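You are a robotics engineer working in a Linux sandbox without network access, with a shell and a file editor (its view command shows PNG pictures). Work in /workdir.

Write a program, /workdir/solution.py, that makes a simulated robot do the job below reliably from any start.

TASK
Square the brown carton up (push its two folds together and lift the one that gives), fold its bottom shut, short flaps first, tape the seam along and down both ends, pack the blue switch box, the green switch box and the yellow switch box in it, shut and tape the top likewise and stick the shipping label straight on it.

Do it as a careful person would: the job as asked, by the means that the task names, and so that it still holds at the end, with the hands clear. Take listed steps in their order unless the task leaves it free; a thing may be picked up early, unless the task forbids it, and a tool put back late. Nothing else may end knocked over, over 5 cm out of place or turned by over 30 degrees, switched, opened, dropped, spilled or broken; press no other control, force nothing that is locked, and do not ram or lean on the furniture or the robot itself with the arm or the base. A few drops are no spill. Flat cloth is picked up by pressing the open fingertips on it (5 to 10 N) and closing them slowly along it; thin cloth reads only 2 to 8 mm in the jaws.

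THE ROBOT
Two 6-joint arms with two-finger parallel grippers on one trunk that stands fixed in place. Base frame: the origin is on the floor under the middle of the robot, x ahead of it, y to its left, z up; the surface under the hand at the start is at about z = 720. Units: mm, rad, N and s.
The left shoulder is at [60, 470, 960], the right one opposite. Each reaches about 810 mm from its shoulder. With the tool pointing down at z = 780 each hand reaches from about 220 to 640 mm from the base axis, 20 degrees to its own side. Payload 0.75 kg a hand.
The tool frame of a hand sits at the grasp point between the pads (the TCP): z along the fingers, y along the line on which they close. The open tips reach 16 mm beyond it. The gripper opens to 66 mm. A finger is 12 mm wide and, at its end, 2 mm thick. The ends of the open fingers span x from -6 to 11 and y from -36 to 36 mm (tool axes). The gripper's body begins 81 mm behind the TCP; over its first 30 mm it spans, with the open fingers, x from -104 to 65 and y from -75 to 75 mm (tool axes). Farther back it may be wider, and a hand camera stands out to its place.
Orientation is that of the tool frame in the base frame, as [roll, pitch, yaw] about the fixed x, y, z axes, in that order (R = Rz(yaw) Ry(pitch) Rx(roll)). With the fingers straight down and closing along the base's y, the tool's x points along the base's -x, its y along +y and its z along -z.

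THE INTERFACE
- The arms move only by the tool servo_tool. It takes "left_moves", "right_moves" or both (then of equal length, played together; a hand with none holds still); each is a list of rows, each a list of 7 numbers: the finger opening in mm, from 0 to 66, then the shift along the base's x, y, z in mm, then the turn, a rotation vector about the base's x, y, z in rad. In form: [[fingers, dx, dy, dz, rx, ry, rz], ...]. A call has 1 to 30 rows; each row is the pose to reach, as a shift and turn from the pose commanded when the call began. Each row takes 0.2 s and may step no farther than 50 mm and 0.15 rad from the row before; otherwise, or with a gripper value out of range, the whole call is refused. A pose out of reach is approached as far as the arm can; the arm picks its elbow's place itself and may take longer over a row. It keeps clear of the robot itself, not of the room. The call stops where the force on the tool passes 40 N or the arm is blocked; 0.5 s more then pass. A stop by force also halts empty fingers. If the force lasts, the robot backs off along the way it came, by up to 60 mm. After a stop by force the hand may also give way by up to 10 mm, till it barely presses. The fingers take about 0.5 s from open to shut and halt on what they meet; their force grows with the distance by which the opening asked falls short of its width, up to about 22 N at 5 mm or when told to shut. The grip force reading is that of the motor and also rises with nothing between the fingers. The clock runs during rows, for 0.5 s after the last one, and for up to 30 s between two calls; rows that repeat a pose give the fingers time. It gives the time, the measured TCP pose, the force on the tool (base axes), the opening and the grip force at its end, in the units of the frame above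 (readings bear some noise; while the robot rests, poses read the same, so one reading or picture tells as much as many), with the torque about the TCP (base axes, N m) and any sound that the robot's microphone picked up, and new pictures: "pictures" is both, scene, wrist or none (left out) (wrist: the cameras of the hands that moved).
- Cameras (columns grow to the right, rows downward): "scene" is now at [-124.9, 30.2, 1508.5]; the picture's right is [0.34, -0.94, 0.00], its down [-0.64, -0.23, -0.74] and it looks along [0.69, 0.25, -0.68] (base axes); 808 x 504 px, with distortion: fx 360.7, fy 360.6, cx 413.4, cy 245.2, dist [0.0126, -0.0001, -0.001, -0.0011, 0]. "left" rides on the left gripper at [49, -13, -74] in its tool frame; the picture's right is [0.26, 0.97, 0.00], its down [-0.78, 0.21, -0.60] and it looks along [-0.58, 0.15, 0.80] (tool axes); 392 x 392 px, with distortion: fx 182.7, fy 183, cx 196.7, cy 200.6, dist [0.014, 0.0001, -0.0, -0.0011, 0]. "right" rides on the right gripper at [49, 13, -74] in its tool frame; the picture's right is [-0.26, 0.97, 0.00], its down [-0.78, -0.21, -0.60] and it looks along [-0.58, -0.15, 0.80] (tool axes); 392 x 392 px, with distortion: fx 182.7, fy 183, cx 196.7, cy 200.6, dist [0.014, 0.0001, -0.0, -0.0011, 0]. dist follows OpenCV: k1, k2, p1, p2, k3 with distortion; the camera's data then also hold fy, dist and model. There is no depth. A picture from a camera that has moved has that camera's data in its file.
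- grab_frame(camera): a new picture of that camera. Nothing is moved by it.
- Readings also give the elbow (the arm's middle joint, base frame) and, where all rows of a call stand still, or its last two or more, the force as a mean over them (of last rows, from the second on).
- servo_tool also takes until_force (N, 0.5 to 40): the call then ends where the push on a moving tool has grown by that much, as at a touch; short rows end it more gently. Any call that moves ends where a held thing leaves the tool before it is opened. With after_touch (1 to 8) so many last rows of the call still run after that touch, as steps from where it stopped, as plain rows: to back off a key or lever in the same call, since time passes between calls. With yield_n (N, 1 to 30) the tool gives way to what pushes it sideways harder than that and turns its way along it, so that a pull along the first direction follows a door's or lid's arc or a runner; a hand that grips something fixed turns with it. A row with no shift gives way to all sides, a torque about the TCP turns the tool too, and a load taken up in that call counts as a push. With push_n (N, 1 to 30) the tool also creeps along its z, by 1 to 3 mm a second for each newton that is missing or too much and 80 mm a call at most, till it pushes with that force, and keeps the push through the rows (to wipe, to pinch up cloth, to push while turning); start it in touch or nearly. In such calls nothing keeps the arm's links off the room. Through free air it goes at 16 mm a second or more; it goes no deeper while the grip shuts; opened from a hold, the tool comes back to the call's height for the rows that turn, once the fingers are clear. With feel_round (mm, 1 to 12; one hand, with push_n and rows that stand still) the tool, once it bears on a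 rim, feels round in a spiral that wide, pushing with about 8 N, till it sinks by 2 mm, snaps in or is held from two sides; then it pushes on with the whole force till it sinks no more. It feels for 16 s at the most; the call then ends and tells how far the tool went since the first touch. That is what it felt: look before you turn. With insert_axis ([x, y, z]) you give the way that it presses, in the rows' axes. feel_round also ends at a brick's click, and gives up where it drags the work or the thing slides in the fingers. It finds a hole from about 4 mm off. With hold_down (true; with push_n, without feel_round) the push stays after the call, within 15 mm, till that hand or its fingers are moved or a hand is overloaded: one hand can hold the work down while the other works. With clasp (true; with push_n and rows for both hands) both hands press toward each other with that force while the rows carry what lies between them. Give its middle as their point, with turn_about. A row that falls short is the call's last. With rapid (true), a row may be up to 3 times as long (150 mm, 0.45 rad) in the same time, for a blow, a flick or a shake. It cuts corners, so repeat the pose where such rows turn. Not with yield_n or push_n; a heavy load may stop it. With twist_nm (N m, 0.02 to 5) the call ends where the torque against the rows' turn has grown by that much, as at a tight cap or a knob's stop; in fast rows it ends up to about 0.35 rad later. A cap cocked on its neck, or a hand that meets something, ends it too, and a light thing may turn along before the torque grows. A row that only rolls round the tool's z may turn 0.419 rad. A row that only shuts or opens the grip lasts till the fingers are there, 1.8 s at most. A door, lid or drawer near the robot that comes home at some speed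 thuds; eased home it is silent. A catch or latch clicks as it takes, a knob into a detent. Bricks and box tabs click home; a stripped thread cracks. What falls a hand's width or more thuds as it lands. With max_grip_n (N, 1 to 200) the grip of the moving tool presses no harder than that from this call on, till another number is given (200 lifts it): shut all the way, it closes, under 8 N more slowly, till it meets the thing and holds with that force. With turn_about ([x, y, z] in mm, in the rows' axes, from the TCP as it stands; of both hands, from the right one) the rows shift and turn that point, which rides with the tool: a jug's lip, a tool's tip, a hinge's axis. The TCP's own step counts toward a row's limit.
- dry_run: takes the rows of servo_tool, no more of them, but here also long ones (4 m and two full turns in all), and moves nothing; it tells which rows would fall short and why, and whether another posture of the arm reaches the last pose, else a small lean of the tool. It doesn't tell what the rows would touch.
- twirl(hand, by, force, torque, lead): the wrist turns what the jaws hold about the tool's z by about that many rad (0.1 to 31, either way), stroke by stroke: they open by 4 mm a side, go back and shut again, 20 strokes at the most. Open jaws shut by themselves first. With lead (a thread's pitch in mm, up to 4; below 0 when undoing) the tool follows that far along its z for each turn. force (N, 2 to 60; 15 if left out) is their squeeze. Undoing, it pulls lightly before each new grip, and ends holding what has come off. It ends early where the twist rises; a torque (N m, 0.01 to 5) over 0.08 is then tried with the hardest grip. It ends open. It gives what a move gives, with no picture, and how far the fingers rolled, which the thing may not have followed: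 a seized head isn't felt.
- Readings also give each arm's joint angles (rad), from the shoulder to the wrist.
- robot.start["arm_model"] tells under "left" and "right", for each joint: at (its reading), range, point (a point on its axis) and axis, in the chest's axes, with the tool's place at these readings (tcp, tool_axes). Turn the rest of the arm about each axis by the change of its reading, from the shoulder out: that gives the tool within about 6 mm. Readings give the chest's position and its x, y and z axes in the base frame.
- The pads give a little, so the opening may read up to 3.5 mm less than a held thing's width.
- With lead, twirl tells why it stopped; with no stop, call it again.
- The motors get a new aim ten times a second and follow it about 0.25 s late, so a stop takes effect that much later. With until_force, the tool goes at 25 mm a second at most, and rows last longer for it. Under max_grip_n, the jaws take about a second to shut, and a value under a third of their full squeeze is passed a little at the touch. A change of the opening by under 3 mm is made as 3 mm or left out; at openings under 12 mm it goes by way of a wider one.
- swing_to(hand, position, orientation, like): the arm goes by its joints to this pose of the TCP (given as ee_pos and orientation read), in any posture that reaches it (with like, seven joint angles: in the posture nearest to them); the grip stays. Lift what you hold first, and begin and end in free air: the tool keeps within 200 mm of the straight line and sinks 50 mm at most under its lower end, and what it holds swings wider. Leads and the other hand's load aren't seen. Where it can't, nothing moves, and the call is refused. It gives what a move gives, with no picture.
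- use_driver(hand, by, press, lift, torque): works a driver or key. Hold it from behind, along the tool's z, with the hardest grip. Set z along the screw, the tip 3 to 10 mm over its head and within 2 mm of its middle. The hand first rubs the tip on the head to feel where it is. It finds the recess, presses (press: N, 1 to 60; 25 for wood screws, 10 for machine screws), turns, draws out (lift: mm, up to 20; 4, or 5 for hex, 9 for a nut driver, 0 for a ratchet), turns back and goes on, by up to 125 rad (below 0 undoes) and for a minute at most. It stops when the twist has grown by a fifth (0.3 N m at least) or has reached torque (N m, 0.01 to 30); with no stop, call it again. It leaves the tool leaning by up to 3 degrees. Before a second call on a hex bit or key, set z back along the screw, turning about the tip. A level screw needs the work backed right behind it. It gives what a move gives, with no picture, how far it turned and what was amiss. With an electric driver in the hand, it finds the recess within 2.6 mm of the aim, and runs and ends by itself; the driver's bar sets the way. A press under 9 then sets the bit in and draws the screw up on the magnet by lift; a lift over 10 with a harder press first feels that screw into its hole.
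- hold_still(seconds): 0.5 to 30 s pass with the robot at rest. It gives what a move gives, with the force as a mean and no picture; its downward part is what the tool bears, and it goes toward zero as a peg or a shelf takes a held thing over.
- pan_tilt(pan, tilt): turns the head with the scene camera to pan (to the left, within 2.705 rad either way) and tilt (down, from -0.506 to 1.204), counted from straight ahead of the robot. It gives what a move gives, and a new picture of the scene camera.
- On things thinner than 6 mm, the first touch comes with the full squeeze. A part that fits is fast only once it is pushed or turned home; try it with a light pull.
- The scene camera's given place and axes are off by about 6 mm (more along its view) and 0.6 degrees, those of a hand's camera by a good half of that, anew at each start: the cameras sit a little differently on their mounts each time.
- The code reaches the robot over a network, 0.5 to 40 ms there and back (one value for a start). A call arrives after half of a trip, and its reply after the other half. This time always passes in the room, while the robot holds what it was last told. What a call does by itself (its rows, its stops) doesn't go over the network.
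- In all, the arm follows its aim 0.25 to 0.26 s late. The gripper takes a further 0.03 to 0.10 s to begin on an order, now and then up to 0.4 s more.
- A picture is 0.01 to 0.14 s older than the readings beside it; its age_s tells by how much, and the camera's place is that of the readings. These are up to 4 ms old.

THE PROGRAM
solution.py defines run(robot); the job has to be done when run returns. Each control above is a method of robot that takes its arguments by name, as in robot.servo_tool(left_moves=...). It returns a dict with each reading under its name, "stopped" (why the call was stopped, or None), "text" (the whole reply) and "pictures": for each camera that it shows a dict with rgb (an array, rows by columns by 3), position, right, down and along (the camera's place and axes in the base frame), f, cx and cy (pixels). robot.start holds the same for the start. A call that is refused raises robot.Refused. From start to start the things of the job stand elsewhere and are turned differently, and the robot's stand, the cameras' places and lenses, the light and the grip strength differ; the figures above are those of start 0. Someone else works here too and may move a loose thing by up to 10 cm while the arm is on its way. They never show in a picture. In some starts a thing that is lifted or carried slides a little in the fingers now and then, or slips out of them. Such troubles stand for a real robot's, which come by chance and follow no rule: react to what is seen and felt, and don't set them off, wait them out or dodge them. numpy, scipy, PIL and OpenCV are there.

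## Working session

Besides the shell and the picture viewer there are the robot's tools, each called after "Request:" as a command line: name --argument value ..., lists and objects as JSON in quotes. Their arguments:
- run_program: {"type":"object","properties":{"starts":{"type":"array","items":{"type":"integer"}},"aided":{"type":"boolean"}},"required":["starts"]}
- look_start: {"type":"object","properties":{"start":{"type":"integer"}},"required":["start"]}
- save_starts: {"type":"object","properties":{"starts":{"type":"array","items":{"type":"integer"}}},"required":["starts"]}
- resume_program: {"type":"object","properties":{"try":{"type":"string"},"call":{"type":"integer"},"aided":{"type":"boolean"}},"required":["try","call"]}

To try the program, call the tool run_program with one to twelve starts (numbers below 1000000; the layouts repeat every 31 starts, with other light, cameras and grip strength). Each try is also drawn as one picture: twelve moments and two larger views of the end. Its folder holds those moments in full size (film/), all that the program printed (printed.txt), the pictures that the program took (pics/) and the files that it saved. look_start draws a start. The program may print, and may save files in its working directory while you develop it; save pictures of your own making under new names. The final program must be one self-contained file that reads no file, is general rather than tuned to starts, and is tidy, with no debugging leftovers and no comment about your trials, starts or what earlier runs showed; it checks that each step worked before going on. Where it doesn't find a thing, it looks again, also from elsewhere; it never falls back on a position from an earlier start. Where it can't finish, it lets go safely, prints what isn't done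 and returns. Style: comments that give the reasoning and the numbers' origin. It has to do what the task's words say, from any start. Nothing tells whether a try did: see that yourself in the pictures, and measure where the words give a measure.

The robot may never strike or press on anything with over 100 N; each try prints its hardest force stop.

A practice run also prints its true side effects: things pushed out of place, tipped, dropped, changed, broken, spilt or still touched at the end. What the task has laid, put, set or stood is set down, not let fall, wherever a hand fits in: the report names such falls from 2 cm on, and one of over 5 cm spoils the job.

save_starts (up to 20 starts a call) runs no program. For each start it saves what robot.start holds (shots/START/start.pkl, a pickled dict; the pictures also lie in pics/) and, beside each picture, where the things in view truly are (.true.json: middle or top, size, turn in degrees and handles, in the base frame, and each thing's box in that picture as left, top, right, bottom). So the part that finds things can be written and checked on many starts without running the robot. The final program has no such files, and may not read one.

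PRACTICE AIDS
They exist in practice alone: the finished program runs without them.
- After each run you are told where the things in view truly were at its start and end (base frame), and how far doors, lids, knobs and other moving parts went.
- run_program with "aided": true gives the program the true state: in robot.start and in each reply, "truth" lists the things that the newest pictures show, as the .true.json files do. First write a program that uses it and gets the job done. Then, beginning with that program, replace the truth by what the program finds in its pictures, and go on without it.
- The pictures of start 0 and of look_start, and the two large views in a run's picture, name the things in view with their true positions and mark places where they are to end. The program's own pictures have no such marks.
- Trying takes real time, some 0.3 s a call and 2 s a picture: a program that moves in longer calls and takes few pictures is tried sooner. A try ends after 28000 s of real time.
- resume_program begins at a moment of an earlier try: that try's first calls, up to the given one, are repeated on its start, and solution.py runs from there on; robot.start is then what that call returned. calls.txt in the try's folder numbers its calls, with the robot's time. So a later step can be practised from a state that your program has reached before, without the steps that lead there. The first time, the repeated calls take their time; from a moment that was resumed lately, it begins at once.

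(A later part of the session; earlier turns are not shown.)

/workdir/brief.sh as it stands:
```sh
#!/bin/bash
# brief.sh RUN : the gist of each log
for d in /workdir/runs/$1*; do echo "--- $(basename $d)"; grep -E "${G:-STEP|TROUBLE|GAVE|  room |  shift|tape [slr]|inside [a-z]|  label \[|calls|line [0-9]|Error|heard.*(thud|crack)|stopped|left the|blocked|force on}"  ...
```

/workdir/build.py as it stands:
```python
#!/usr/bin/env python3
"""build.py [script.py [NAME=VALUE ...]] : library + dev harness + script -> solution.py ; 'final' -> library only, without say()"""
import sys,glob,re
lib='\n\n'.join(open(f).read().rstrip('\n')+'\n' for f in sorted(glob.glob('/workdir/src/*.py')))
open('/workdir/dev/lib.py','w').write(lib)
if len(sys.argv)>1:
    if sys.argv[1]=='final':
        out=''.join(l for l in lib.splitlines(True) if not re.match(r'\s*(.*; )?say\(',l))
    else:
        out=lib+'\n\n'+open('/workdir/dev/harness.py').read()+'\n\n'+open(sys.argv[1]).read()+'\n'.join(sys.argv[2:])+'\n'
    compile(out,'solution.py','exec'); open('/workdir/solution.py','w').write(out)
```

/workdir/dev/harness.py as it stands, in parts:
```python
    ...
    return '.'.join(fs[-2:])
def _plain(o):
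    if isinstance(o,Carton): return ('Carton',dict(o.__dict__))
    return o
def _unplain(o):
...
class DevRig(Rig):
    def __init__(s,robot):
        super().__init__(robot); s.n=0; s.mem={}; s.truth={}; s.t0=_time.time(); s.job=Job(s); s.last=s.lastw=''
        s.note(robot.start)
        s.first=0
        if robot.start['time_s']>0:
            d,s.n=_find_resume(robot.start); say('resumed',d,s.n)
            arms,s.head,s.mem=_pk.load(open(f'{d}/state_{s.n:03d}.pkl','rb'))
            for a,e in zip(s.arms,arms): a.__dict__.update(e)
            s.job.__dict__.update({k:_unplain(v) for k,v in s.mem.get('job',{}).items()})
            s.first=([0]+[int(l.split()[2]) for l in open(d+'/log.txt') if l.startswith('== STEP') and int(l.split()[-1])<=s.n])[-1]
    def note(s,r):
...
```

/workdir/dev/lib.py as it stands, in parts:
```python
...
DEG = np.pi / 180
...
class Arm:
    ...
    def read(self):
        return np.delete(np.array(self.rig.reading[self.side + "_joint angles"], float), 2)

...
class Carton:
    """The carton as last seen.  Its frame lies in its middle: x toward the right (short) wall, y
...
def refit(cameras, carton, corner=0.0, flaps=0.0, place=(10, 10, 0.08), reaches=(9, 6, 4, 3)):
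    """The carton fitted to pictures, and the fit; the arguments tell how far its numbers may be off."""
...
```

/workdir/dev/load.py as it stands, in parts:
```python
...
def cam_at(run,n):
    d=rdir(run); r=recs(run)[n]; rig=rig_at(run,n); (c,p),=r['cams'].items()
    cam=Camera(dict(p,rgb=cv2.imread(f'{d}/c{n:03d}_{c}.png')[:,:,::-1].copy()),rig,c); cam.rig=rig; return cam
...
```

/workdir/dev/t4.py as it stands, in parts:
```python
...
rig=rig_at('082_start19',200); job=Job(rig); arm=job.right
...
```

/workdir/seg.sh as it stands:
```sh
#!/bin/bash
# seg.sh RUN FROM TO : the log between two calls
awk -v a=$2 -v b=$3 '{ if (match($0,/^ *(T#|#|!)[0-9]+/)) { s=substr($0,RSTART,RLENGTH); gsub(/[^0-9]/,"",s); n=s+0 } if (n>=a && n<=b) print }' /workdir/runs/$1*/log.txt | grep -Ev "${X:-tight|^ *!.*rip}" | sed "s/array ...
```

```bash
cd /workdir; python3 - <<'E'
s=open('dev/harness.py').read()
s=s.replace("def _plain(o):\n","def _plain(o):\n    if isinstance(o,tuple) and o and isinstance(o[0],Arm): return ('Arm',o[0].side,*o[1:])\n")
s=s.replace("            s.first=([0]","            if getattr(s.job,'carried',None): s.job.carried=(getattr(s,s.job.carried[1]),*s.job.carried[2:])\n            s.first=([0]")
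open('dev/harness.py','w').write(s)
E
sed -i 's/stopped|left the/  stopped|left the/;s/|force on}/|force on}/' brief.sh; C=700 ./brief.sh 092_start66;  C=700 ./brief.sh 092_start75; n=$(grep 'STEP 3' runs/092_start75/log.txt | awk '{print $NF}'); W=120 ./seg.sh 092_start75 $((n+28)) $((n+52))
```

```text
--- 092_start66
S0@0|S1@44| r| r| r| r| r| r| r| r| r|S2@203|S3@215| TROUBLE the flaps are not shut|S4@259|GAVE UP it did not work|calls 384 sim 723 real 1208 cpu 88|

--- 092_start75
S0@0|S1@44| r| r| r| r| r| r| r|S2@159|S3@171| TROUBLE the flaps are not shut| TROUBLE the right hand cannot reach [ 463. -186. 1130.]| TROUBLE the fingers missed the front flap| TROUBLE the left hand cannot reach its work| TROUBLE the left hand cannot reach its work|GAVE UP the left hand cannot reach its work|calls 286 sim 551 real 841 cpu 81|

#199 old_long_flaps L 345 -161 926 e -6 -4 1 a1 F 1 -4 3 w13 | 
#200 old_long_flaps L 337 -97 931 e -1 0 0 a0 F 2 -4 -3 w14 | 
#201 old_long_flaps R 417 -200 905 e 3 -1 1 a1 F 2 -1 25 w64 | 
#202 old_long_flaps L 392 -146 911 e -0 1 -4 a0 F -3 4 1 w66 | 
#203 old_long_flaps L 392 -148 910 e 1 -1 1 a1 F 2 -2 22 w66 | 
#204 flaps.back_off R 411 -198 972 e -3 0 -2 a0 F 1 -0 -3 w66 | 
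 T#206 91 b 90 90 90 90 t 3 0 0 ? @ 416 -212 851 y-66 t90 
 TROUBLE the flaps are not shut
#207 ithdraw.let_go L 391 -149 910 e -1 -2 1 a1 F 0 1 8 w66 | 
#208 epeat.withdraw L 392 -149 952 e -0 -2 -2 a0 F 1 -0 -1 w66 | 
#209 epeat.withdraw L 390 -147 998 e -2 -0 -1 a0 F 0 -2 -2 w66 | 
#210 epeat.withdraw L 390 -147 1056 e -2 -0 -3 a0 F -5 5 -1 w66 | 
 !212 left hand out of reach, approached as far as the arm can: row 14 (row 14: the arm can't take that pose from this p
 T#215 b 52 ? 52 88 t 1 ? ? ? @ ? y-67 t90 
 T#216 b 52 ? 52 88 t 1 ? ? ? @ ? y-67 t90 
 found inverted [ 418.3 -212.1 -66.2] corner 90 flaps [45. 90. 53. 90.] share 0.92
 found inverted [ 417.7 -212.3 -66.1] corner 90 flaps [90. 90. 90. 90.] share 0.81
 T#217 b 52 ? 52 88 t 1 ? ? ? @ ? y-67 t90 
#219 ng_flaps.begin L 366 -85 949 e -0 1 -1 a0 F -2 3 1 w0 | 
#221 old_long_flaps L 345 -165 933 e 1 2 -2 a0 F -2 3 -0 w36 | 
#222 old_long_flaps L 345 -167 937 e -0 -0 1 a1 F -3 4 4 w2 | 
#223 old_long_flaps L 354 -164 924 e 1 -1 -2 a2 F -1 1 12 w2 | 
 TROUBLE the right hand cannot reach [ 463. -186. 1130.]
```

```bash
cd /workdir; python3 build.py; grep -E 'squeeze|room' runs/092_start75/log.txt | sed 's/  */ /g;s/ squeeze//;s/array//g' | cut -c1-60 | tr '\n' '|'; echo;  grep -E 'squeeze|room' runs/092_start66/log.txt | sed 's/  */ /g;s/ squeeze//;s/array//g' | cut -c1-60| tr '\n' '|'; echo; X='tight|^ *!.*rip|T#|take_gun|gun place' W=100 ./seg.sh 092_start66 259 300; cd dev; python3 - <<'E'
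from load import *
for run,n in (('092_start75',206),):
    cam=cam_at(run,n); c=Carton('lying',(0,0,0)); c.__dict__.update(cam.rig.mem['job']['carton'][1])
    f,fit=refit([cam],c); print(c.place/(1,1,DEG),f.place/(1,1,DEG),fit.share)
E
```

```text
 room 1.4 [ 427.4 -232. -90.3] [([ 372., -232., -90.])]| room 1.6 [ 380.5 -229.9 -89.7] [([ 372., -232., -90.])]| room 1.4 [ 378.6 -231.3 -90.1] [([ 360., -232., -90.])]| room 0.3 [ 368.1 -233.2 -90. ] []|#89 are_up.squeeze L 370 -34 723 e 2 2 1 a1 F -3 8 7 w66 | R| 2 3 -0.5 4.9 5.8|#90 nexpr>.squeeze L 371 -35 723 e 3 1 1 a0 F -4 15 4 w66 | | 2 10 0.5 4.7 6.5|#91 nexpr>.squeeze L 371 -36 724 e 3 0 1 a0 F -3 13 3 w66 | | 10 10 -0.1 5.3 29.6|#92 nexpr>.squeeze L 371 -36 724 e 3 -0 2 a0 F -4 18 1 w66 || 10 16 0.6 5.9 29.8|#93 nexpr>.squeeze L 370 -37 724 e 2 -1 2 a0 F -2 23 0 w66 || 10 22 0.9 5.8 29.8|#94 nexpr>.squeeze L 371 -38 725 e 3 -2 2 a0 F 4 6 6 w66 | R| 25 11 -6.3 6.2 69.0|#95 nexpr>.squeeze L 372 -30 723 e 4 6 1 a1 F 1 8 2 w66 | R | 45 7 -26.5 5.1 115.4|#96 are_up.squeeze L 374 -34 724 e 6 2 2 a1 F -2 9 6 w66 | R| 2 5 0.1 5.5 7.1| room 0.3 [ 369.6 -231.2 -90.9] []|#107 are_up.squeeze L 373 -32 723 e 0 2 1 a0 F -3 8 6 w66 | | 2 3 0.4 5.0 5.3|#108 nexpr>.squeeze L 373 -33 724 e 1 1 2 a0 F -3 12 3 w66 || 2 10 1.0 5.6 4.8|#109 nexpr>.squeeze L 373 -34 724 e 1 0 2 a1 F -2 12 2 w66 || 10 10 0.4 5.9 28.0|#110 nexpr>.squeeze L 373 -34 723 e 1 -0 1 a1 F -4 18 1 w66 | 10 16 0.2 4.9 28.2|#111 nexpr>.squeeze L 374 -34 723 e 1 -0 1 a1 F -2 22 -1 w66| 10 22 0.4 4.9 28.2|#112 nexpr>.squeeze L 375 -34 724 e 2 0 1 a1 F -2 15 0 w66 || 25 11 -6.9 5.2 68.5|#113 nexpr>.squeeze L 377 -30 724 e 4 4 1 a1 F 1 8 2 w66 | R| 45 7 -26.9 5.5 116.0|#114 are_up.squeeze L 378 -33 724 e 5 2 2 a1 F -2 8 6 w66 | | 2 5 0.0 5.6 6.1| room 1.3 [ 371.8 -230.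 -91.9] [([ 360., -232., -90.])]| room 0.3 [ 368.6 -231.2 -91.5] []|#140 are_up.squeeze L 376 -33 723 e 2 2 1 a0 F -4 7 7 w66 | | 2 3 -0.0 4.5 7.9|#141 nexpr>.squeeze L 376 -33 724 e 3 1 1 a0 F -1 11 4 w66 || 2 10 0.6 5.2 8.3|#142 nexpr>.squeeze L 376 -33 724 e 3 1 1 a0 F 0 9 2 w66 | R| 10 10 -0.9 5.2 30.7|#143 nexpr>.squeeze L 376 -34 725 e 3 -0 3 a0 F -3 17 1 w66 | 10 16 0.3 6.6 30.4|#144 nexpr>.squeeze L 376 -36 726 e 2 -2 4 a0 F -4 24 0 w66 | 10 22 2.0 7.7 31.3|#145 nexpr>.squeeze L 377 -37 726 e 3 -3 4 a0 F -1 11 -1 w66| 25 11 1.1 7.6 72.0|#146 nexpr>.squeeze L 376 -35 724 e 3 -1 2 a0 F 5 -1 -2 w66 | 45 7 -0.4 6.0 118.2|#147 nexpr>.squeeze L 378 -59 728 e 5 1 4 a1 F -3 8 0 w66 | | 65 5 -1.3 10.7 149.8|#148 nexpr>.squeeze L 375 -91 730 e 2 -1 4 a1 F 0 2 1 w66 | | 82 4 1.5 13.2 164.0|#149 nexpr>.squeeze L 373 -108 785 e 1 -0 2 a0 F 3 -3 -3 w66| 100 4 1.8 69.1 164.6|#150 nexpr>.squeeze L 369 -148 855 e -2 -2 2 a0 F -4 6 1 w66| 120 4 6.6 138.5 163.9|#151 nexpr>.squeeze L 371 -181 894 e 1 3 -1 a1 F -3 10 -0 w6| 135 4 -3.1 177.7 163.2|#153 are_up.squeeze L 371 -129 822 e -0 -1 -1 a0 F 4 -4 -3 w| 115 2 3.2 106.2 164.5|#154 are_up.squeeze L 372 -108 760 e -0 -0 3 a0 F 0 -0 -0 w6| 100 2 3.1 43.7 164.5|#155 are_up.squeeze L 374 -104 729 e 2 1 2 a0 F -3 7 2 w66 || 92 2 2.0 12.7 164.4|
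 room 3.0 [ 483.4 -195.9 -70.8] [([ 384., -196., -75.])]| room 1.6 [ 389.5 -194.6 -75.5] []|#68 are_up.squeeze L 340 -2 723 e -0 1 1 a1 F -4 8 10 w66 | | 2 3 2.5 4.5 6.0|#69 nexpr>.squeeze L 340 -3 723 e 0 1 1 a0 F -5 12 4 w66 | R| 2 10 2.7 4.7 6.5|#70 nexpr>.squeeze L 340 -4 723 e 0 -1 1 a0 F -5 12 2 w66 | | 10 10 1.9 4.8 29.0|#71 nexpr>.squeeze L 339 -5 723 e -1 -1 1 a0 F -5 15 0 w66 || 10 16 1.3 4.7 29.1|#72 nexpr>.squeeze L 340 -5 723 e -0 -2 1 a0 F -7 21 -0 w66 | 10 22 1.6 4.9 29.1|#73 nexpr>.squeeze L 342 -5 723 e 2 -1 1 a0 F -4 12 -1 w66 || 25 11 -7.2 4.5 67.9|#74 nexpr>.squeeze L 342 -3 724 e 1 1 1 a0 F -0 5 -0 w66 | R| 45 7 -25.0 5.6 117.0|#75 are_up.squeeze L 342 -3 723 e 2 0 1 a0 F -4 10 6 w66 | R| 2 5 3.1 5.1 6.4| room 3.2 [ 390.6 -192.6 -75.7] [([ 384., -208., -75.])]| room 2.8 [ 391.2 -207.3 -76.5] [([ 384., -196., -75.])]| room 0.7 [ 386.6 -198.5 -74.1] []|#112 are_up.squeeze L 333 -8 723 e 0 1 1 a1 F -4 10 9 w66 | | 2 3 1.6 4.6 6.6|#113 nexpr>.squeeze L 334 -10 724 e 2 -1 1 a1 F -4 9 1 w66 || 2 10 3.0 5.1 6.9|#114 nexpr>.squeeze L 334 -9 722 e 1 -0 -0 a0 F -4 10 2 w66 | 10 10 0.9 3.9 28.9|#115 nexpr>.squeeze L 333 -10 723 e 1 -1 1 a1 F -6 16 0 w66 | 10 16 1.4 4.5 28.6|#116 nexpr>.squeeze L 334 -10 724 e 1 -2 2 a1 F -8 23 0 w66 | 10 22 1.8 5.4 28.5|#117 nexpr>.squeeze L 335 -11 724 e 2 -2 2 a0 F -3 11 -2 w66| 25 11 -6.2 5.8 68.9|#118 nexpr>.squeeze L 334 -8 723 e 1 1 0 a1 F -0 5 -1 w66 | | 45 7 -26.4 4.4 114.4|#119 are_up.squeeze L 335 -8 723 e 3 1 1 a0 F -4 8 5 w66 | R| 2 5 2.6 5.0 6.8| room 0.7 [ 386.8 -196.8 -74.1] []|#130 are_up.squeeze L 334 -6 723 e 1 2 1 a0 F -6 10 9 w66 | | 2 3 1.8 4.4 7.5|#131 nexpr>.squeeze L 333 -7 723 e 0 -0 1 a0 F -6 12 2 w66 || 2 10 2.3 4.5 7.5|#132 nexpr>.squeeze L 335 -8 723 e 2 -1 1 a0 F -3 9 -0 w66 || 10 10 1.0 4.7 30.1|#133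 nexpr>.squeeze L 333 -8 723 e 0 -1 1 a1 F -6 16 1 w66 || 10 16 0.9 4.7 30.4|#134 nexpr>.squeeze L 333 -8 723 e 0 -1 1 a1 F -6 20 -1 w66 | 10 22 1.3 4.8 30.0|#135 nexpr>.squeeze L 333 -9 723 e 1 -2 1 a0 F -3 11 0 w66 || 25 11 -6.0 4.5 69.4|#136 nexpr>.squeeze L 334 -6 723 e 1 1 1 a0 F -1 7 -0 w66 | | 45 7 -26.3 4.9 116.7|#137 are_up.squeeze L 335 -7 722 e 2 1 0 a0 F -3 8 5 w66 | R| 2 5 2.4 4.0 8.6| room 0.7 [ 387.5 -195.8 -74.2] []|#148 are_up.squeeze L 335 -5 723 e 1 1 1 a1 F -4 8 6 w66 | R| 2 3 1.9 4.3 6.7|#149 nexpr>.squeeze L 335 -5 723 e 2 0 1 a0 F -5 12 2 w66 | | 2 10 2.5 4.6 6.7|#150 nexpr>.squeeze L 336 -6 723 e 2 -0 0 a0 F -3 10 3 w66 || 10 10 1.3 4.2 28.2|#151 nexpr>.squeeze L 335 -7 723 e 1 -1 0 a0 F -5 16 1 w66 || 10 16 1.6 4.2 28.3|#152 nexpr>.squeeze L 335 -7 723 e 1 -1 0 a0 F -6 22 -1 w66 | 10 22 1.6 4.2 28.3|#153 nexpr>.squeeze L 335 -7 723 e 1 -1 0 a0 F -3 12 2 w66 || 25 11 -6.1 4.1 68.1|#154 nexpr>.squeeze L 335 -5 723 e 1 1 0 a1 F -2 6 1 w66 | R| 45 7 -25.9 4.5 116.4|#155 are_up.squeeze L 335 -5 722 e 1 1 0 a0 F -3 7 2 w66 | R| 2 5 2.0 4.1 7.3| room 0.6 [ 386.2 -194.2 -74. ] []|#166 are_up.squeeze L 333 -3 722 e 1 2 0 a1 F -4 9 8 w66 | R| 2 3 1.9 3.9 6.0|#167 nexpr>.squeeze L 333 -3 723 e 1 1 0 a0 F -4 10 2 w66 | | 2 10 2.3 4.3 6.2|#168 nexpr>.squeeze L 333 -4 723 e 1 0 1 a0 F -4 11 2 w66 | | 10 10 1.1 4.9 27.2|#169 nexpr>.squeeze L 333 -4 723 e 1 0 1 a0 F -5 15 -0 w66 || 10 16 1.3 4.9 27.3|#170 nexpr>.squeeze L 334 -4 723 e 2 0 1 a1 F -7 20 -1 w66 || 10 22 0.7 4.7 27.4|#171 nexpr>.squeeze L 334 -4 723 e 2 0 1 a0 F -5 13 -2 w66 || 25 11 -7.5 4.6 66.8|#172 nexpr>.squeeze L 334 -2 723 e 2 2 0 a1 F -3 8 3 w66 | R| 45 7 -27.1 4.5 113.2|#173 are_up.squeeze L 334 -3 722 e 2 1 -0 a0 F -3 9 6 w66 | | 2 5 2.6 3.8 5.7| room 0.6 [ 385.6 -192.4 -74. ] []|#184 are_up.squeeze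 L 332 -1 722 e 0 2 -0 a0 F -4 7 5 w66 | | 2 3 1.1 3.4 10.2|#185 nexpr>.squeeze L 332 -2 723 e 0 0 1 a0 F -5 13 3 w66 | | 2 10 1.9 4.5 10.6|#186 nexpr>.squeeze L 332 -2 723 e 0 0 1 a0 F -4 11 1 w66 | | 10 10 0.4 4.5 31.3|#187 nexpr>.squeeze L 333 -4 724 e 1 -1 2 a0 F -5 16 -0 w66 | 10 16 2.5 5.7 30.8|#188 nexpr>.squeeze L 333 -4 724 e 2 -1 2 a0 F -7 20 0 w66 || 10 22 2.7 5.8 31.2|#189 nexpr>.squeeze L 333 -5 724 e 2 -2 2 a0 F -3 9 -1 w66 || 25 11 2.0 5.6 71.7|#190 nexpr>.squeeze L 333 -3 723 e 1 -1 0 a0 F 1 1 -2 w66 | | 45 7 0.5 4.7 119.0|#191 nexpr>.squeeze L 340 -30 730 e 1 -3 5 a1 F -2 6 0 w66 || 65 5 4.3 12.0 151.5|#192 nexpr>.squeeze L 348 -58 730 e 1 -1 5 a1 F -1 2 -0 w66 | 82 4 3.9 13.9 164.4|#193 nexpr>.squeeze L 352 -75 783 e 0 -1 -0 a0 F 1 -1 -4 w66| 100 4 3.6 66.9 165.4|#194 nexpr>.squeeze L 362 -111 855 e -0 -1 2 a0 F 0 -1 -3 w6| 120 4 7.2 138.7 165.5|#195 nexpr>.squeeze L 371 -147 894 e -1 0 -1 a0 F -5 8 0 w66| 135 4 -1.7 177.9 163.6|#197 are_up.squeeze L 359 -95 829 e 1 -2 6 a1 F 2 -3 -2 w66 | 115 2 4.6 112.8 165.5|#198 are_up.squeeze L 352 -74 760 e 1 -1 3 a0 F 1 -0 1 w66 || 100 2 3.7 44.4 165.9|#199 are_up.squeeze L 352 -73 729 e 1 -1 3 a0 F -2 4 2 w66 || 92 2 4.7 13.1 166.4|
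 found inverted [ 413.5 -214.7 -66.7] corner 90 flaps [45. 90. 51. 90.] share 0.67
 found inverted [ 415.5 -214.7 -65.3] corner 90 flaps [90. 90. 90. 90.] share 0.74
== STEP 4 taping the bottom call 259
#268 e_gun.back_off R 475 -486 937 e 0 1 1 a0 F -0 -1 -7 w22 | 
#270 pass.hold_down L 391 -155 927 e 3 1 12 a1 F -2 4 6 w66 | 
#271 pass.hold_down L 387 -157 911 e -0 -1 2 a1 F -1 2 20 w66 | 
 gun [ 6.6 -1.3 50.5 -0. ] 51
#274 straighten_gun R 505 -543 964 e 1 -1 2 a1 F 3 -1 -6 w22 | 
 gun [ 6. -1.4 -4.9 2.3] 49
 refit [ 418.3 -218. -67.1] 0.6995884773662552
#278 _pass.run_tape R 556 -507 887 e 2 -0 1 a1 F 2 -2 -9 w22 | 
#279 run_tape.roll L 387 -157 911 e -0 -2 2 a1 F -2 2 21 w66 | R 552 -495 887 e 0 4 1 a1 F 3 -2 -8 w
 gun [ 6.1 -0.7 -4.9 2.4] 53
 (125.5, -42.0, 72) [121.6 -0.7 -42.2] [ 2.9 2.2 -8.4] []
#281 run_tape.roll L 387 -158 911 e 0 -2 2 a1 F -2 3 20 w66 | R 549 -496 888 e -1 1 2 a1 F 3 -5 -8 w
 gun [ 5.1 1. -4.7 2.1] 52
 (125.5, -42.0, 72) [122.1 1.2 -42.9] [ 6.1 1.1 -7.7] []
#283 run_tape.roll L 387 -158 911 e 0 -2 2 a1 F -3 4 20 w66 | R 549 -496 905 e 1 1 2 a1 F 4 -5 -8 w2
 gun [ 6. -0. -4.8 2. ] 52
 (125.5, -25, 72) [121.4 -0.9 -27.1] [ 6. 2.2 -8.4] []
#285 run_tape.roll L 388 -158 912 e 1 -2 3 a1 F -0 0 19 w66 | R 550 -496 928 e 1 1 2 a1 F 4 -4 -9 w2
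 gun [ 5.9 -0.3 -5. 2. ] 54
 (125.5, -2, 72) [121.4 -0.7 -2.7] [ 5.3 1.8 -8.7] []
#287 run_tape.roll L 387 -158 911 e 0 -2 2 a1 F 2 -3 22 w66 | R 536 -463 1027 e -1 4 1 a1 F 3 0 -6 w
 (125.5, 15.75, 45) [117.5 -1. 17.6] [ 1.1 3. -6.3] []
#288 run_tape.roll L 387 -158 911 e 0 -2 2 a1 F 2 -3 23 w66 | R 490 -359 1099 e -0 -1 2 a0 F 2 -0 -7
 (103.5, 16.75, 8) [100.3 -0.5 18.8] [ 1. 1.6 -6.8] []
#289 run_tape.roll L 387 -158 911 e 0 -2 2 a1 F 1 -1 22 w66 | R 472 -316 1102 e -0 -0 -1 a1 F 3 -1 -
 (98.5, 13.75, -5) [92.3 -1.8 13.3] [ 2.2 2.6 -1.2] []
#290 run_tape.roll L 387 -158 911 e 0 -2 2 a1 F 1 -1 22 w66 | R 429 -211 1103 e -0 1 -0 a1 F -1 -2 4
 (0, 13.75, -9) [-7. 0.2 13.6] [ 1.6 -1.8 4.1] []
#291 _pass.run_tape L 387 -158 911 e 0 -2 2 a1 F -2 1 22 w66 | R 426 -213 1215 e -3 -0 1 a1 F 0 2 -6
 gun [ 2.8 -2.7 2.2 0. ] 56
 gun [ 6.5 -1.8 -5. 2.2] 50
 refit [ 418.2 -218. -67. ] 0.720164609053498
#296 _pass.run_tape R 557 -508 887 e 1 -0 0 a1 F 2 -2 -9 w22 | 
#297 run_tape.roll L 388 -158 912 e 1 -2 2 a1 F -0 -0 21 w66 | R 554 -494 887 e 1 6 1 a1 F 3 -2 -8 w
 gun [ 7. -2.5 -5.9 2.5] 53
 (125.5, -42.0, 72) [120.3 -2.8 -41.9] [ 3.1 1.8 -7.8] []
#299 run_tape.roll L 388 -158 911 e 1 -2 2 a1 F -0 2 22 w66 | R 551 -495 889 e 0 0 2 a1 F 3 -6 -7 w2
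 gun [ 6.8 -1. -5.3 2.3] 54
 (125.5, -42.0, 72) [120.6 2.4 -42.7] [ 6.3 0.3 -7.4] []
[ 417.4 -207.4  -68. ] [ 414.5 -213.6  -65.9] 0.691358024691358
```

```bash
cd /workdir; ls; wc -l src/*; cat src/p_run.py
```

```text
brief.sh
build.py
dev
go.sh
mont.py
old
pics
runs
seg.sh
shots
show.sh
simall.sh
solution.py
src
start0
sub.py
summ.py
v
   145 src/a_geom.py
   207 src/b_arm.py
   205 src/c_vision.py
   111 src/d_things.py
   179 src/e_find.py
   102 src/f_travel.py
   109 src/g_survey.py
   146 src/h_job.py
   125 src/i_square.py
    95 src/j_shut.py
   247 src/k_tape.py
    57 src/l_turn.py
   213 src/m_pack.py
   104 src/n_label.py
   147 src/o_room.py
   151 src/p_run.py
  2343 total
# ----------------------------------------------------------------------------------------------
# The job.  Each step begins with a look at how things stand, so it can be repeated till it is done.
# ----------------------------------------------------------------------------------------------
def repeat(job, step, tries, *arms):
    """Call the step till it tells that it is done.  After a mishap these arms, or both, withdraw."""
    trouble = "it did not work"
    for attempt in range(tries):
        try:
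            if step(attempt):
                return
        except Failed as error:
            trouble = error
            say('   TROUBLE',error)
            job.withdraw(*arms)
    raise Failed(trouble)


def get_bearings(job):
    job.places = survey(job.rig)
    job.carton = Carton("lying", job.places.pop("carton"), FOLDED)
    for name in (*BOXES, "gun", "label"):
        if name not in job.places:
            job.places[name] = job.search(name)


def open_carton(job):
    bites = itertools.cycle(BITES)

    def step(_):
        empty_hands(job)
        camera = job.look_round()
        if job.carton.corner < 8 * DEG:
            place = find_flat_carton(camera)
            if place is None:
                raise Failed("the flat carton is not to be seen")
            job.carton = Carton("lying", place, FOLDED)
            if not room_made(job):
                return False
        else:
            job.find_carton(corners=CORNERS, within=80.0, turn=16)
        return square_up(job, next(bites))

    repeat(job, step, 20)


def see_stance(job, *stances):
    """Look which of these stances the carton has; the one that it should have is tried first."""
    camera = job.look_round()
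    for within, turn in ((60.0, 16), (220.0, 88)):
        for stance in sorted(stances, key=lambda s: s != job.carton.stance):
            guess = job.carton.changed(stance=stance)
            shut = max(guess.flaps) > SQUARE / 2           # taped flaps keep it square
            found = find_carton(camera, guess, None if shut else CORNERS[-3:], within, turn)
            if found:
                job.carton = found
                return stance
    raise Failed("the carton is not to be seen as it should be")


def set_up(job, stance):
    """Stand the lying carton up where it is to be worked on."""
    def step(_):
        if see_stance(job, "lying", stance) == stance:
            return True
        stand_up(job, stance)

    repeat(job, step, 5)


def turn_over(job):
    def step(_):
        job.look_round()
        if job.find_carton(LAID_DOWN, Carton("inverted", WORK, upper=[SQUARE] * 4)).stance == "lying":
            return True
        move_carton(job, LAID_DOWN)

    repeat(job, step, 4)
    set_up(job, "upright")


def shut_flaps(job):
    def step(_):
        if not carton_at_work(job):
            return False
        if job.carton.flaps[FRONT] > 80 * DEG:         # tape holds them already
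            return True
        if job.carton.flaps[FRONT] < 20 * DEG and not fold_short_flaps(job):
            return False
        fold_long_flaps(job)
        job.park(job.right)
        if not job.carton_stayed():
            raise Jammed("the flaps are not shut")
        return True

    repeat(job, step, 6)


def tape_seam(job):
    def one_pass(attempt):
        if not job.right.load:
            repeat(job, lambda _: take_gun(job), 4, job.right)
        hold_down(job)
        return run_tape(job, 1 + 0.1 * attempt)

    for _ in range(2):
        job.gun_home = None
        repeat(job, one_pass, 5, job.right)
        job.park(job.left)
        repeat(job, lambda _: gun_returned(job), 4)
        if taped(job):
            return
    print("The tape was heard to go on, but is not seen all along the seam.")


STEPS = (("finding the things", get_bearings),
         ("squaring the carton up", open_carton),
         ("standing it bottom up", lambda job: set_up(job, "inverted")),
         ("folding the bottom shut", shut_flaps),
         ("taping the bottom", tape_seam),
         ("turning the carton over", turn_over),
         ("packing the boxes", lambda job: repeat(job, lambda _: pack_next(job), 24)),
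         ("folding the top shut", shut_flaps),
         ("taping the top", tape_seam),
         ("sticking the label on", lambda job: repeat(job, lambda _: stick_label(job), 3)))


def leave_off(job):
    """Put down what is held and get the hands clear, as far as that can be done."""
    for action in (job.withdraw, lambda: empty_hands(job), job.park):
        try:
            action()
        except (Failed, job.rig.robot.Refused) as error:
            print(f"While clearing away: {error}.")


def work(job, first=0):
    for number, (name, step) in list(enumerate(STEPS))[first:]:
        say('== STEP',number,name,'call',job.rig.n)
        try:
            step(job)
        except (Failed, job.rig.robot.Refused) as error:
            say('GAVE UP',error)
            print(f"Stopped, because {error}.  Not done: {', '.join(name for name, _ in STEPS[number:])}.")
            if job.carton:
                leave_off(job)
            return
    job.park()


def run(robot):
    work(Job(Rig(robot)))
```

```bash
cd /workdir; cat src/j_shut.py; cat src/h_job.py
```

```text
# ----------------------------------------------------------------------------------------------
# Shutting the four upper flaps.  They spring back, and a long one jams on a short one that is not
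# within 4 degrees of shut, so one hand always holds what is shut while the other folds on.
# ----------------------------------------------------------------------------------------------
SKEW = 18      # degrees off the carton's length for the left hand, whose wrist would else be straight
HOLD = 13.0    # N with which it holds the flaps down: they spring with about 8, and one fingertip would sink in at 14


def hook(carton, wall, angle, radius, along, off=0.0):
    """The right hand, upright and open astride a flap, whose outer finger draws that flap in."""
    point = carton.on_flap(wall, max(angle, 0), radius, along, off)[0]
    if angle < 0:                          # a flap that leans out meets the pad with its edge
        edge, face = carton.on_flap(wall, angle, FLAP, along)
        point = edge + off * level(heading(face)) - (FLAP - radius) * Z
    outer = -1 if wall == RIGHT else 1     # so turned, the hand's bulky back is away from the other hand
    return hand_at(point, aim(carton.place[2] / DEG + 90 * (wall == RIGHT), 90), OPEN, vec(3, outer * OPEN / 2, 16))


def poke(carton, angle, off=0.0):
    """The left hand, shut, with its tip on the left flap."""
    R = aim(carton.place[2] / DEG + SKEW, np.interp(angle, (0, 90), (3, 33)))
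    return hand_at(carton.on_flap(LEFT, angle, 52, 0, off)[0], R, 0.0, TIP_LOWEST)


def nip(carton, angle, opening, depth=36.0):
    """The left hand astride the front flap's left edge, turned with that flap."""
    point = carton.on_flap(FRONT, angle, 46 + 0.18 * (36 - depth), depth + 3 - LENGTH / 2, -CARD / 2)[0]
    return hand_at(point, carton.pose[1] @ rot_x(-angle * DEG) @ aim(0, 10), opening)


def holding(carton, x, y, height=0.0):
    """The left hand, open, with its tips on the shut flaps; it comes from the back, out of the tape's way."""
    return hand_at(carton.at(x, y, CARD / 2 + height), aim(carton.place[2] / DEG - 28, 29), OPEN, TIP_LOWEST)


def fold_short_flaps(job):
    carton, left, right = job.carton, job.left, job.right
    start = {wall: carton.flaps[wall] / DEG for wall in (LEFT, RIGHT)}
    approach = [{left: poke(carton, start[LEFT], 40), right: raised(hook(carton, RIGHT, start[RIGHT], 68, 28, 14), 60)},
                {left: poke(carton, start[LEFT], 12), right: hook(carton, RIGHT, start[RIGHT], 68, 28, 14)},
                {left: poke(carton, start[LEFT]), right: hook(carton, RIGHT, start[RIGHT], 68, 28)}]
    # The two pushes cancel, so the light carton stays put.  The left flap leads at the end, to
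    # come under the right hand's idle finger; the open fingers just span the gap between the flaps.
    angles = [(a, a, 68) for a in range(int(max(start.values())) + 14, 40, 14)] + [(50, 45, 68), (70, 60, 69), (86, 75, 70), (92, 90, 72)]
    stages = [{left: poke(carton, a), right: hook(carton, RIGHT, b, radius, 28)} for a, b, radius in angles]
    paths = together(*approach, *stages)
    job.begin({left: paths[left] + [nip(carton, a, 0) for a in (0, 60)] + [holding(carton, -68, 0)], right: paths[right]})
    if not job.carton_stayed():
        return False
    job.move(together(*approach[1:]), 60)
    job.carton = carton.changed(corner=SQUARE).with_upper(carton.flaps[FRONT], SQUARE, carton.flaps[BACK], SQUARE)
    for stage, (a, b, radius) in zip(stages, angles):
        job.move(together(stage), 50, push={left: -4.3 * carton.on_flap(LEFT, a, 0)[1], right: -4.3 * carton.on_flap(RIGHT, b, 0)[1]})
    job.move({right: [hook(carton, RIGHT, 90, 78.7, 28), raised(hook(carton, RIGHT, 90, 78.7, 28), -11)]}, 25, push={right: -5 * Z}, rest=1)
    return True


def fold_long_flaps(job):
    left, right = job.left, job.right
    carton = refit([job.rig.look()], job.carton)[0]
    along, inward = carton.pose[1].T[:2]
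    start, aside = carton.flaps[FRONT] / DEG - 2, raised(poke(carton, 90), 45 * Z - 80 * along)
    if start < 18:
        job.move({left: [raised(left.target, 15 * Z - 20 * along), aside]}, 120)
    else:                                  # a second go: the front flap keeps the short ones down
        job.begin({left: [aside, nip(carton, start, 36, -25), nip(carton, 60, 0), holding(carton, -68, 0)],
                   right: [raised(hook(carton, BACK, 0, 70, -10), 45), hook(carton, BACK, 90, 48.7, -10)]})
    for start in start + vec(0, -18, 18):  # the fingers feel for the flap
        job.move({left: [nip(carton, start, 36, -25), nip(carton, start, 36)]}, 120)
        job.rig.grip(left, 0, rest=2)
        if left.width > 0.8:
            break
        job.move({left: [nip(carton, start, 0, -25)]}, 120)
    else:
        raise Jammed("the fingers missed the front flap")
    job.carton = carton.with_upper(60 * DEG, *carton.flaps[1:4])
    for a, newtons in ((20, 3), (40, 5), (60, 8)):
        if a > start:
            job.move({left: [nip(carton, a, 0)]}, 60, push={left: -newtons * Z})

    start = carton.flaps[BACK] / DEG
    beside = hook(carton, BACK, start, 70, -10, 14)
    job.move({right: [raised(right.target, 40), raised(right.target, 125), raised(beside, 45), beside, hook(carton, BACK, start, 70, -10)]}, 150)
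    for a in np.linspace(start, 46, 4)[1:]:
        push = -6.5 * carton.on_flap(BACK, a, 0)[1]
        job.move({right: [hook(carton, BACK, a, 70, -10)], left: [left.target]}, 50,
                 push={right: push, left: -0.7 * (push @ inward) * inward - 8 * Z})
    astride, job.carton = hook(carton, BACK, 90, 48.7, -10), carton.with_upper(*[SQUARE] * 4)
    job.move({right: [raised(astride, 28)], left: [left.target]}, 50, push={right: -9 * Z, left: -4 * Z})
    job.move({left: [nip(carton, 60, 14)]}, rest=1)
    job.move({left: [nip(carton, 60, 14, -25)]}, 80)
    job.move({right: [astride]}, 30, push={right: -11 * Z}, rest=1)
    job.move({left: [holding(carton, -95, 0, 25), holding(carton, -68, 0, 6)]}, 120)
    job.move({left: [holding(carton, -68, 0)]}, 30, push={left: -HOLD * Z}, rest=1)
    job.back_off(right, 70)
# ----------------------------------------------------------------------------------------------
# The state of the job, and what all its steps need.
# ----------------------------------------------------------------------------------------------
# Where the carton stands to be shut and taped: both hands reach all of it, each from its own end.
WORK = vec(420, -200, -70 * DEG)
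AMPLE = 10.0       # mm of room that count as enough on a straight move


class Job:
    def __init__(self, rig):
        self.rig, self.left, self.right = rig, rig.left, rig.right
        self.carton = None
        self.places = {}                   # of the boxes, the "gun" and the "label", while on the bench
        self.gun_home = None
        self.carried = None                # (arm, colour, where it stood, grip) of the last box taken

    def shapes(self, *left_out):
        """The loose things."""
        shapes = [bulk_of(name, place) for name, place in self.places.items() if name not in left_out]
        return shapes + ([] if "carton" in left_out else [self.carton.shape()])

    def things(self, *left_out):
        """All that an arm has to keep clear of."""
        return joined(FURNITURE, *self.shapes(*left_out), *([] if "bench" in left_out else [BENCH_TOP]))

    def park(self, *arms):
        for arm in arms or (self.right, self.left):
            travel(arm, PARKED, self.things())

    def merit(self, arm, path, obstacles, first=0):
        """The room round the arm on this path, in mm, or that left in the joints if it is scarcer."""
        joints = arm.plan(path)[1]
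        if joints <= 0:
            return -np.inf
        postures = [inverse(arm.side, *pose[:2]) for pose in path]
        balls = np.vstack([arm_balls(arm, q, *pose[2:]) for q, pose in zip(postures[first:], path[first:])])
        bend = min(q[4] for q in postures)                 # a straight wrist may flip over
        return min(80 * joints, 50 * bend, clearance(balls, obstacles))

    def best(self, arm, paths, *left_out):
        """The first of these paths that has ample room, or else the roomiest."""
        obstacles, merits = self.things(*left_out), []
        for path in paths:
            merits.append(self.merit(arm, path, obstacles))
            if merits[-1] > AMPLE:
                break
        return paths[int(np.argmax(merits))]

    def begin(self, paths):
        """Bring each hand to the first pose of its path, in a posture that suits all of it."""
        postures = {arm: arm.plan(path) for arm, path in paths.items()}
        for arm, (q, room) in postures.items():
            if room < 0:
                raise Failed(f"the {arm.side} hand cannot reach its work")
        for arm, (q, _) in postures.items():
            travel(arm, q, self.things())
            if len(paths[arm][0]) > 2 and paths[arm][0][2] != arm.opening and not arm.load:
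                self.rig.grip(arm, paths[arm][0][2])

    def move(self, paths, speed=150.0, **options):
        """A move in which nothing should stop the hands."""
        if not self.rig.move(paths, speed, **options):
            raise Jammed(f"a hand was stopped: {self.rig.reading['stopped']}")

    def back_off(self, arm, by, speed=120.0):
        self.move({arm: [raised(arm.target, by)]}, speed)

    def let_go(self, arm, opening=OPEN):
        arm.unload()
        self.rig.grip(arm, opening, rest=1)

    def withdraw(self, *arms):
        """After a mishap: get each hand away from what it is at, upward or backward as there is room."""
        obstacles = self.things()
        for arm in arms or (self.right, self.left):
            if np.abs(arm.goal - PARKED).max() < 0.01:
                continue
            if not arm.load:
                self.let_go(arm, max(arm.opening, min(arm.width + 14, OPEN)))
            back = -arm.target[1][:, 2]
            paths = [[arm.target] + [raised(arm.target, k * way) for k in (0.3, 0.6, 1)]
                     for way in (150 * Z, 90 * back + 40 * Z, 70 * Z, 50 * back)]
            path = max(paths, key=lambda p: sum(self.merit(arm, [p[0], pose], obstacles, 1) for pose in p[1:]))
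            with contextlib.suppress(Failed):      # as far as it reaches
                for pose in path[1:]:
                    self.rig.move({arm: [pose]}, 80)
            self.rig.resync(arm)

    def note(self, name, place):
        """A thing was not where it was thought to be, but here; None if that is not known."""
        self.places.pop(name, None)
        if place is not None:
            self.places[name] = place

    def look_round(self, *arms):
        """With the arms out of the way, bring the places of the loose things up to date."""
        self.park(*arms)
        camera, carton = self.rig.look(), self.carton.shape()

        def hidden(name, place):           # partly behind the carton, a thing seems to lie elsewhere
            shape = bulk_of(name, place)
            return (carton.depth(camera.p, shape.points(*shape.outline(camera, 25)[:2]) - camera.p) < 1).mean() > 0.15

        for name, known in self.places.items():
            place = find_thing(camera, name)
            if place is not None and not (hidden(name, known) and hidden(name, place)):
                self.places[name] = place
        return camera

    def search(self, name, *arms):
        """The place of a loose thing: as the head sees it, or else one of these hands from over the bench."""
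        self.park(*arms)
        place = find_thing(self.rig.look(), name)
        for arm, spot in ((self.right, (450, -480)), (self.left, (450, 170)), (self.right, (620, -280)), (self.left, (580, 0))):
            if place is None and arm in (arms or self.rig.arms):
                spot = vec(*spot, BENCH)
                self.begin({arm: [viewing(spot, aim(heading(spot - shoulder(arm.side)) / DEG, 105), 400)]})
                place = find_thing(self.rig.look(arm.side), name)
                self.park(arm)
        if place is None:
            raise Failed(f"the {name} is not to be found")
        return place

    def find_carton(self, *others, **unknown):
        """Look for the carton as it should now be, or as it may also be; first with the arms where they are."""
        for attempt in range(3):
            if attempt:
                self.park()
            if attempt == 2:
                unknown.update(within=220.0, turn=88)
            camera = self.rig.look()
            found = list(filter(None, (find_carton(camera, guess, **unknown) for guess in (self.carton, *others))))
            if found:
                self.carton = max(found, key=lambda carton: carton.share)
                return self.carton
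        raise Failed("the carton is not to be seen as it should be")

    def carton_stayed(self):
        """With the hands about to touch it: is the carton still where it was seen?"""
        found, fit = refit([self.rig.look()], self.carton)
        return fit.share > 0.25 and norm((found.place - self.carton.place) * (1, 1, 130)) < 6


def together(*stages):
    """Paths for both hands from stages that each give a pose for both."""
    return {arm: [stage[arm] for stage in stages] for arm in stages[0]}
```

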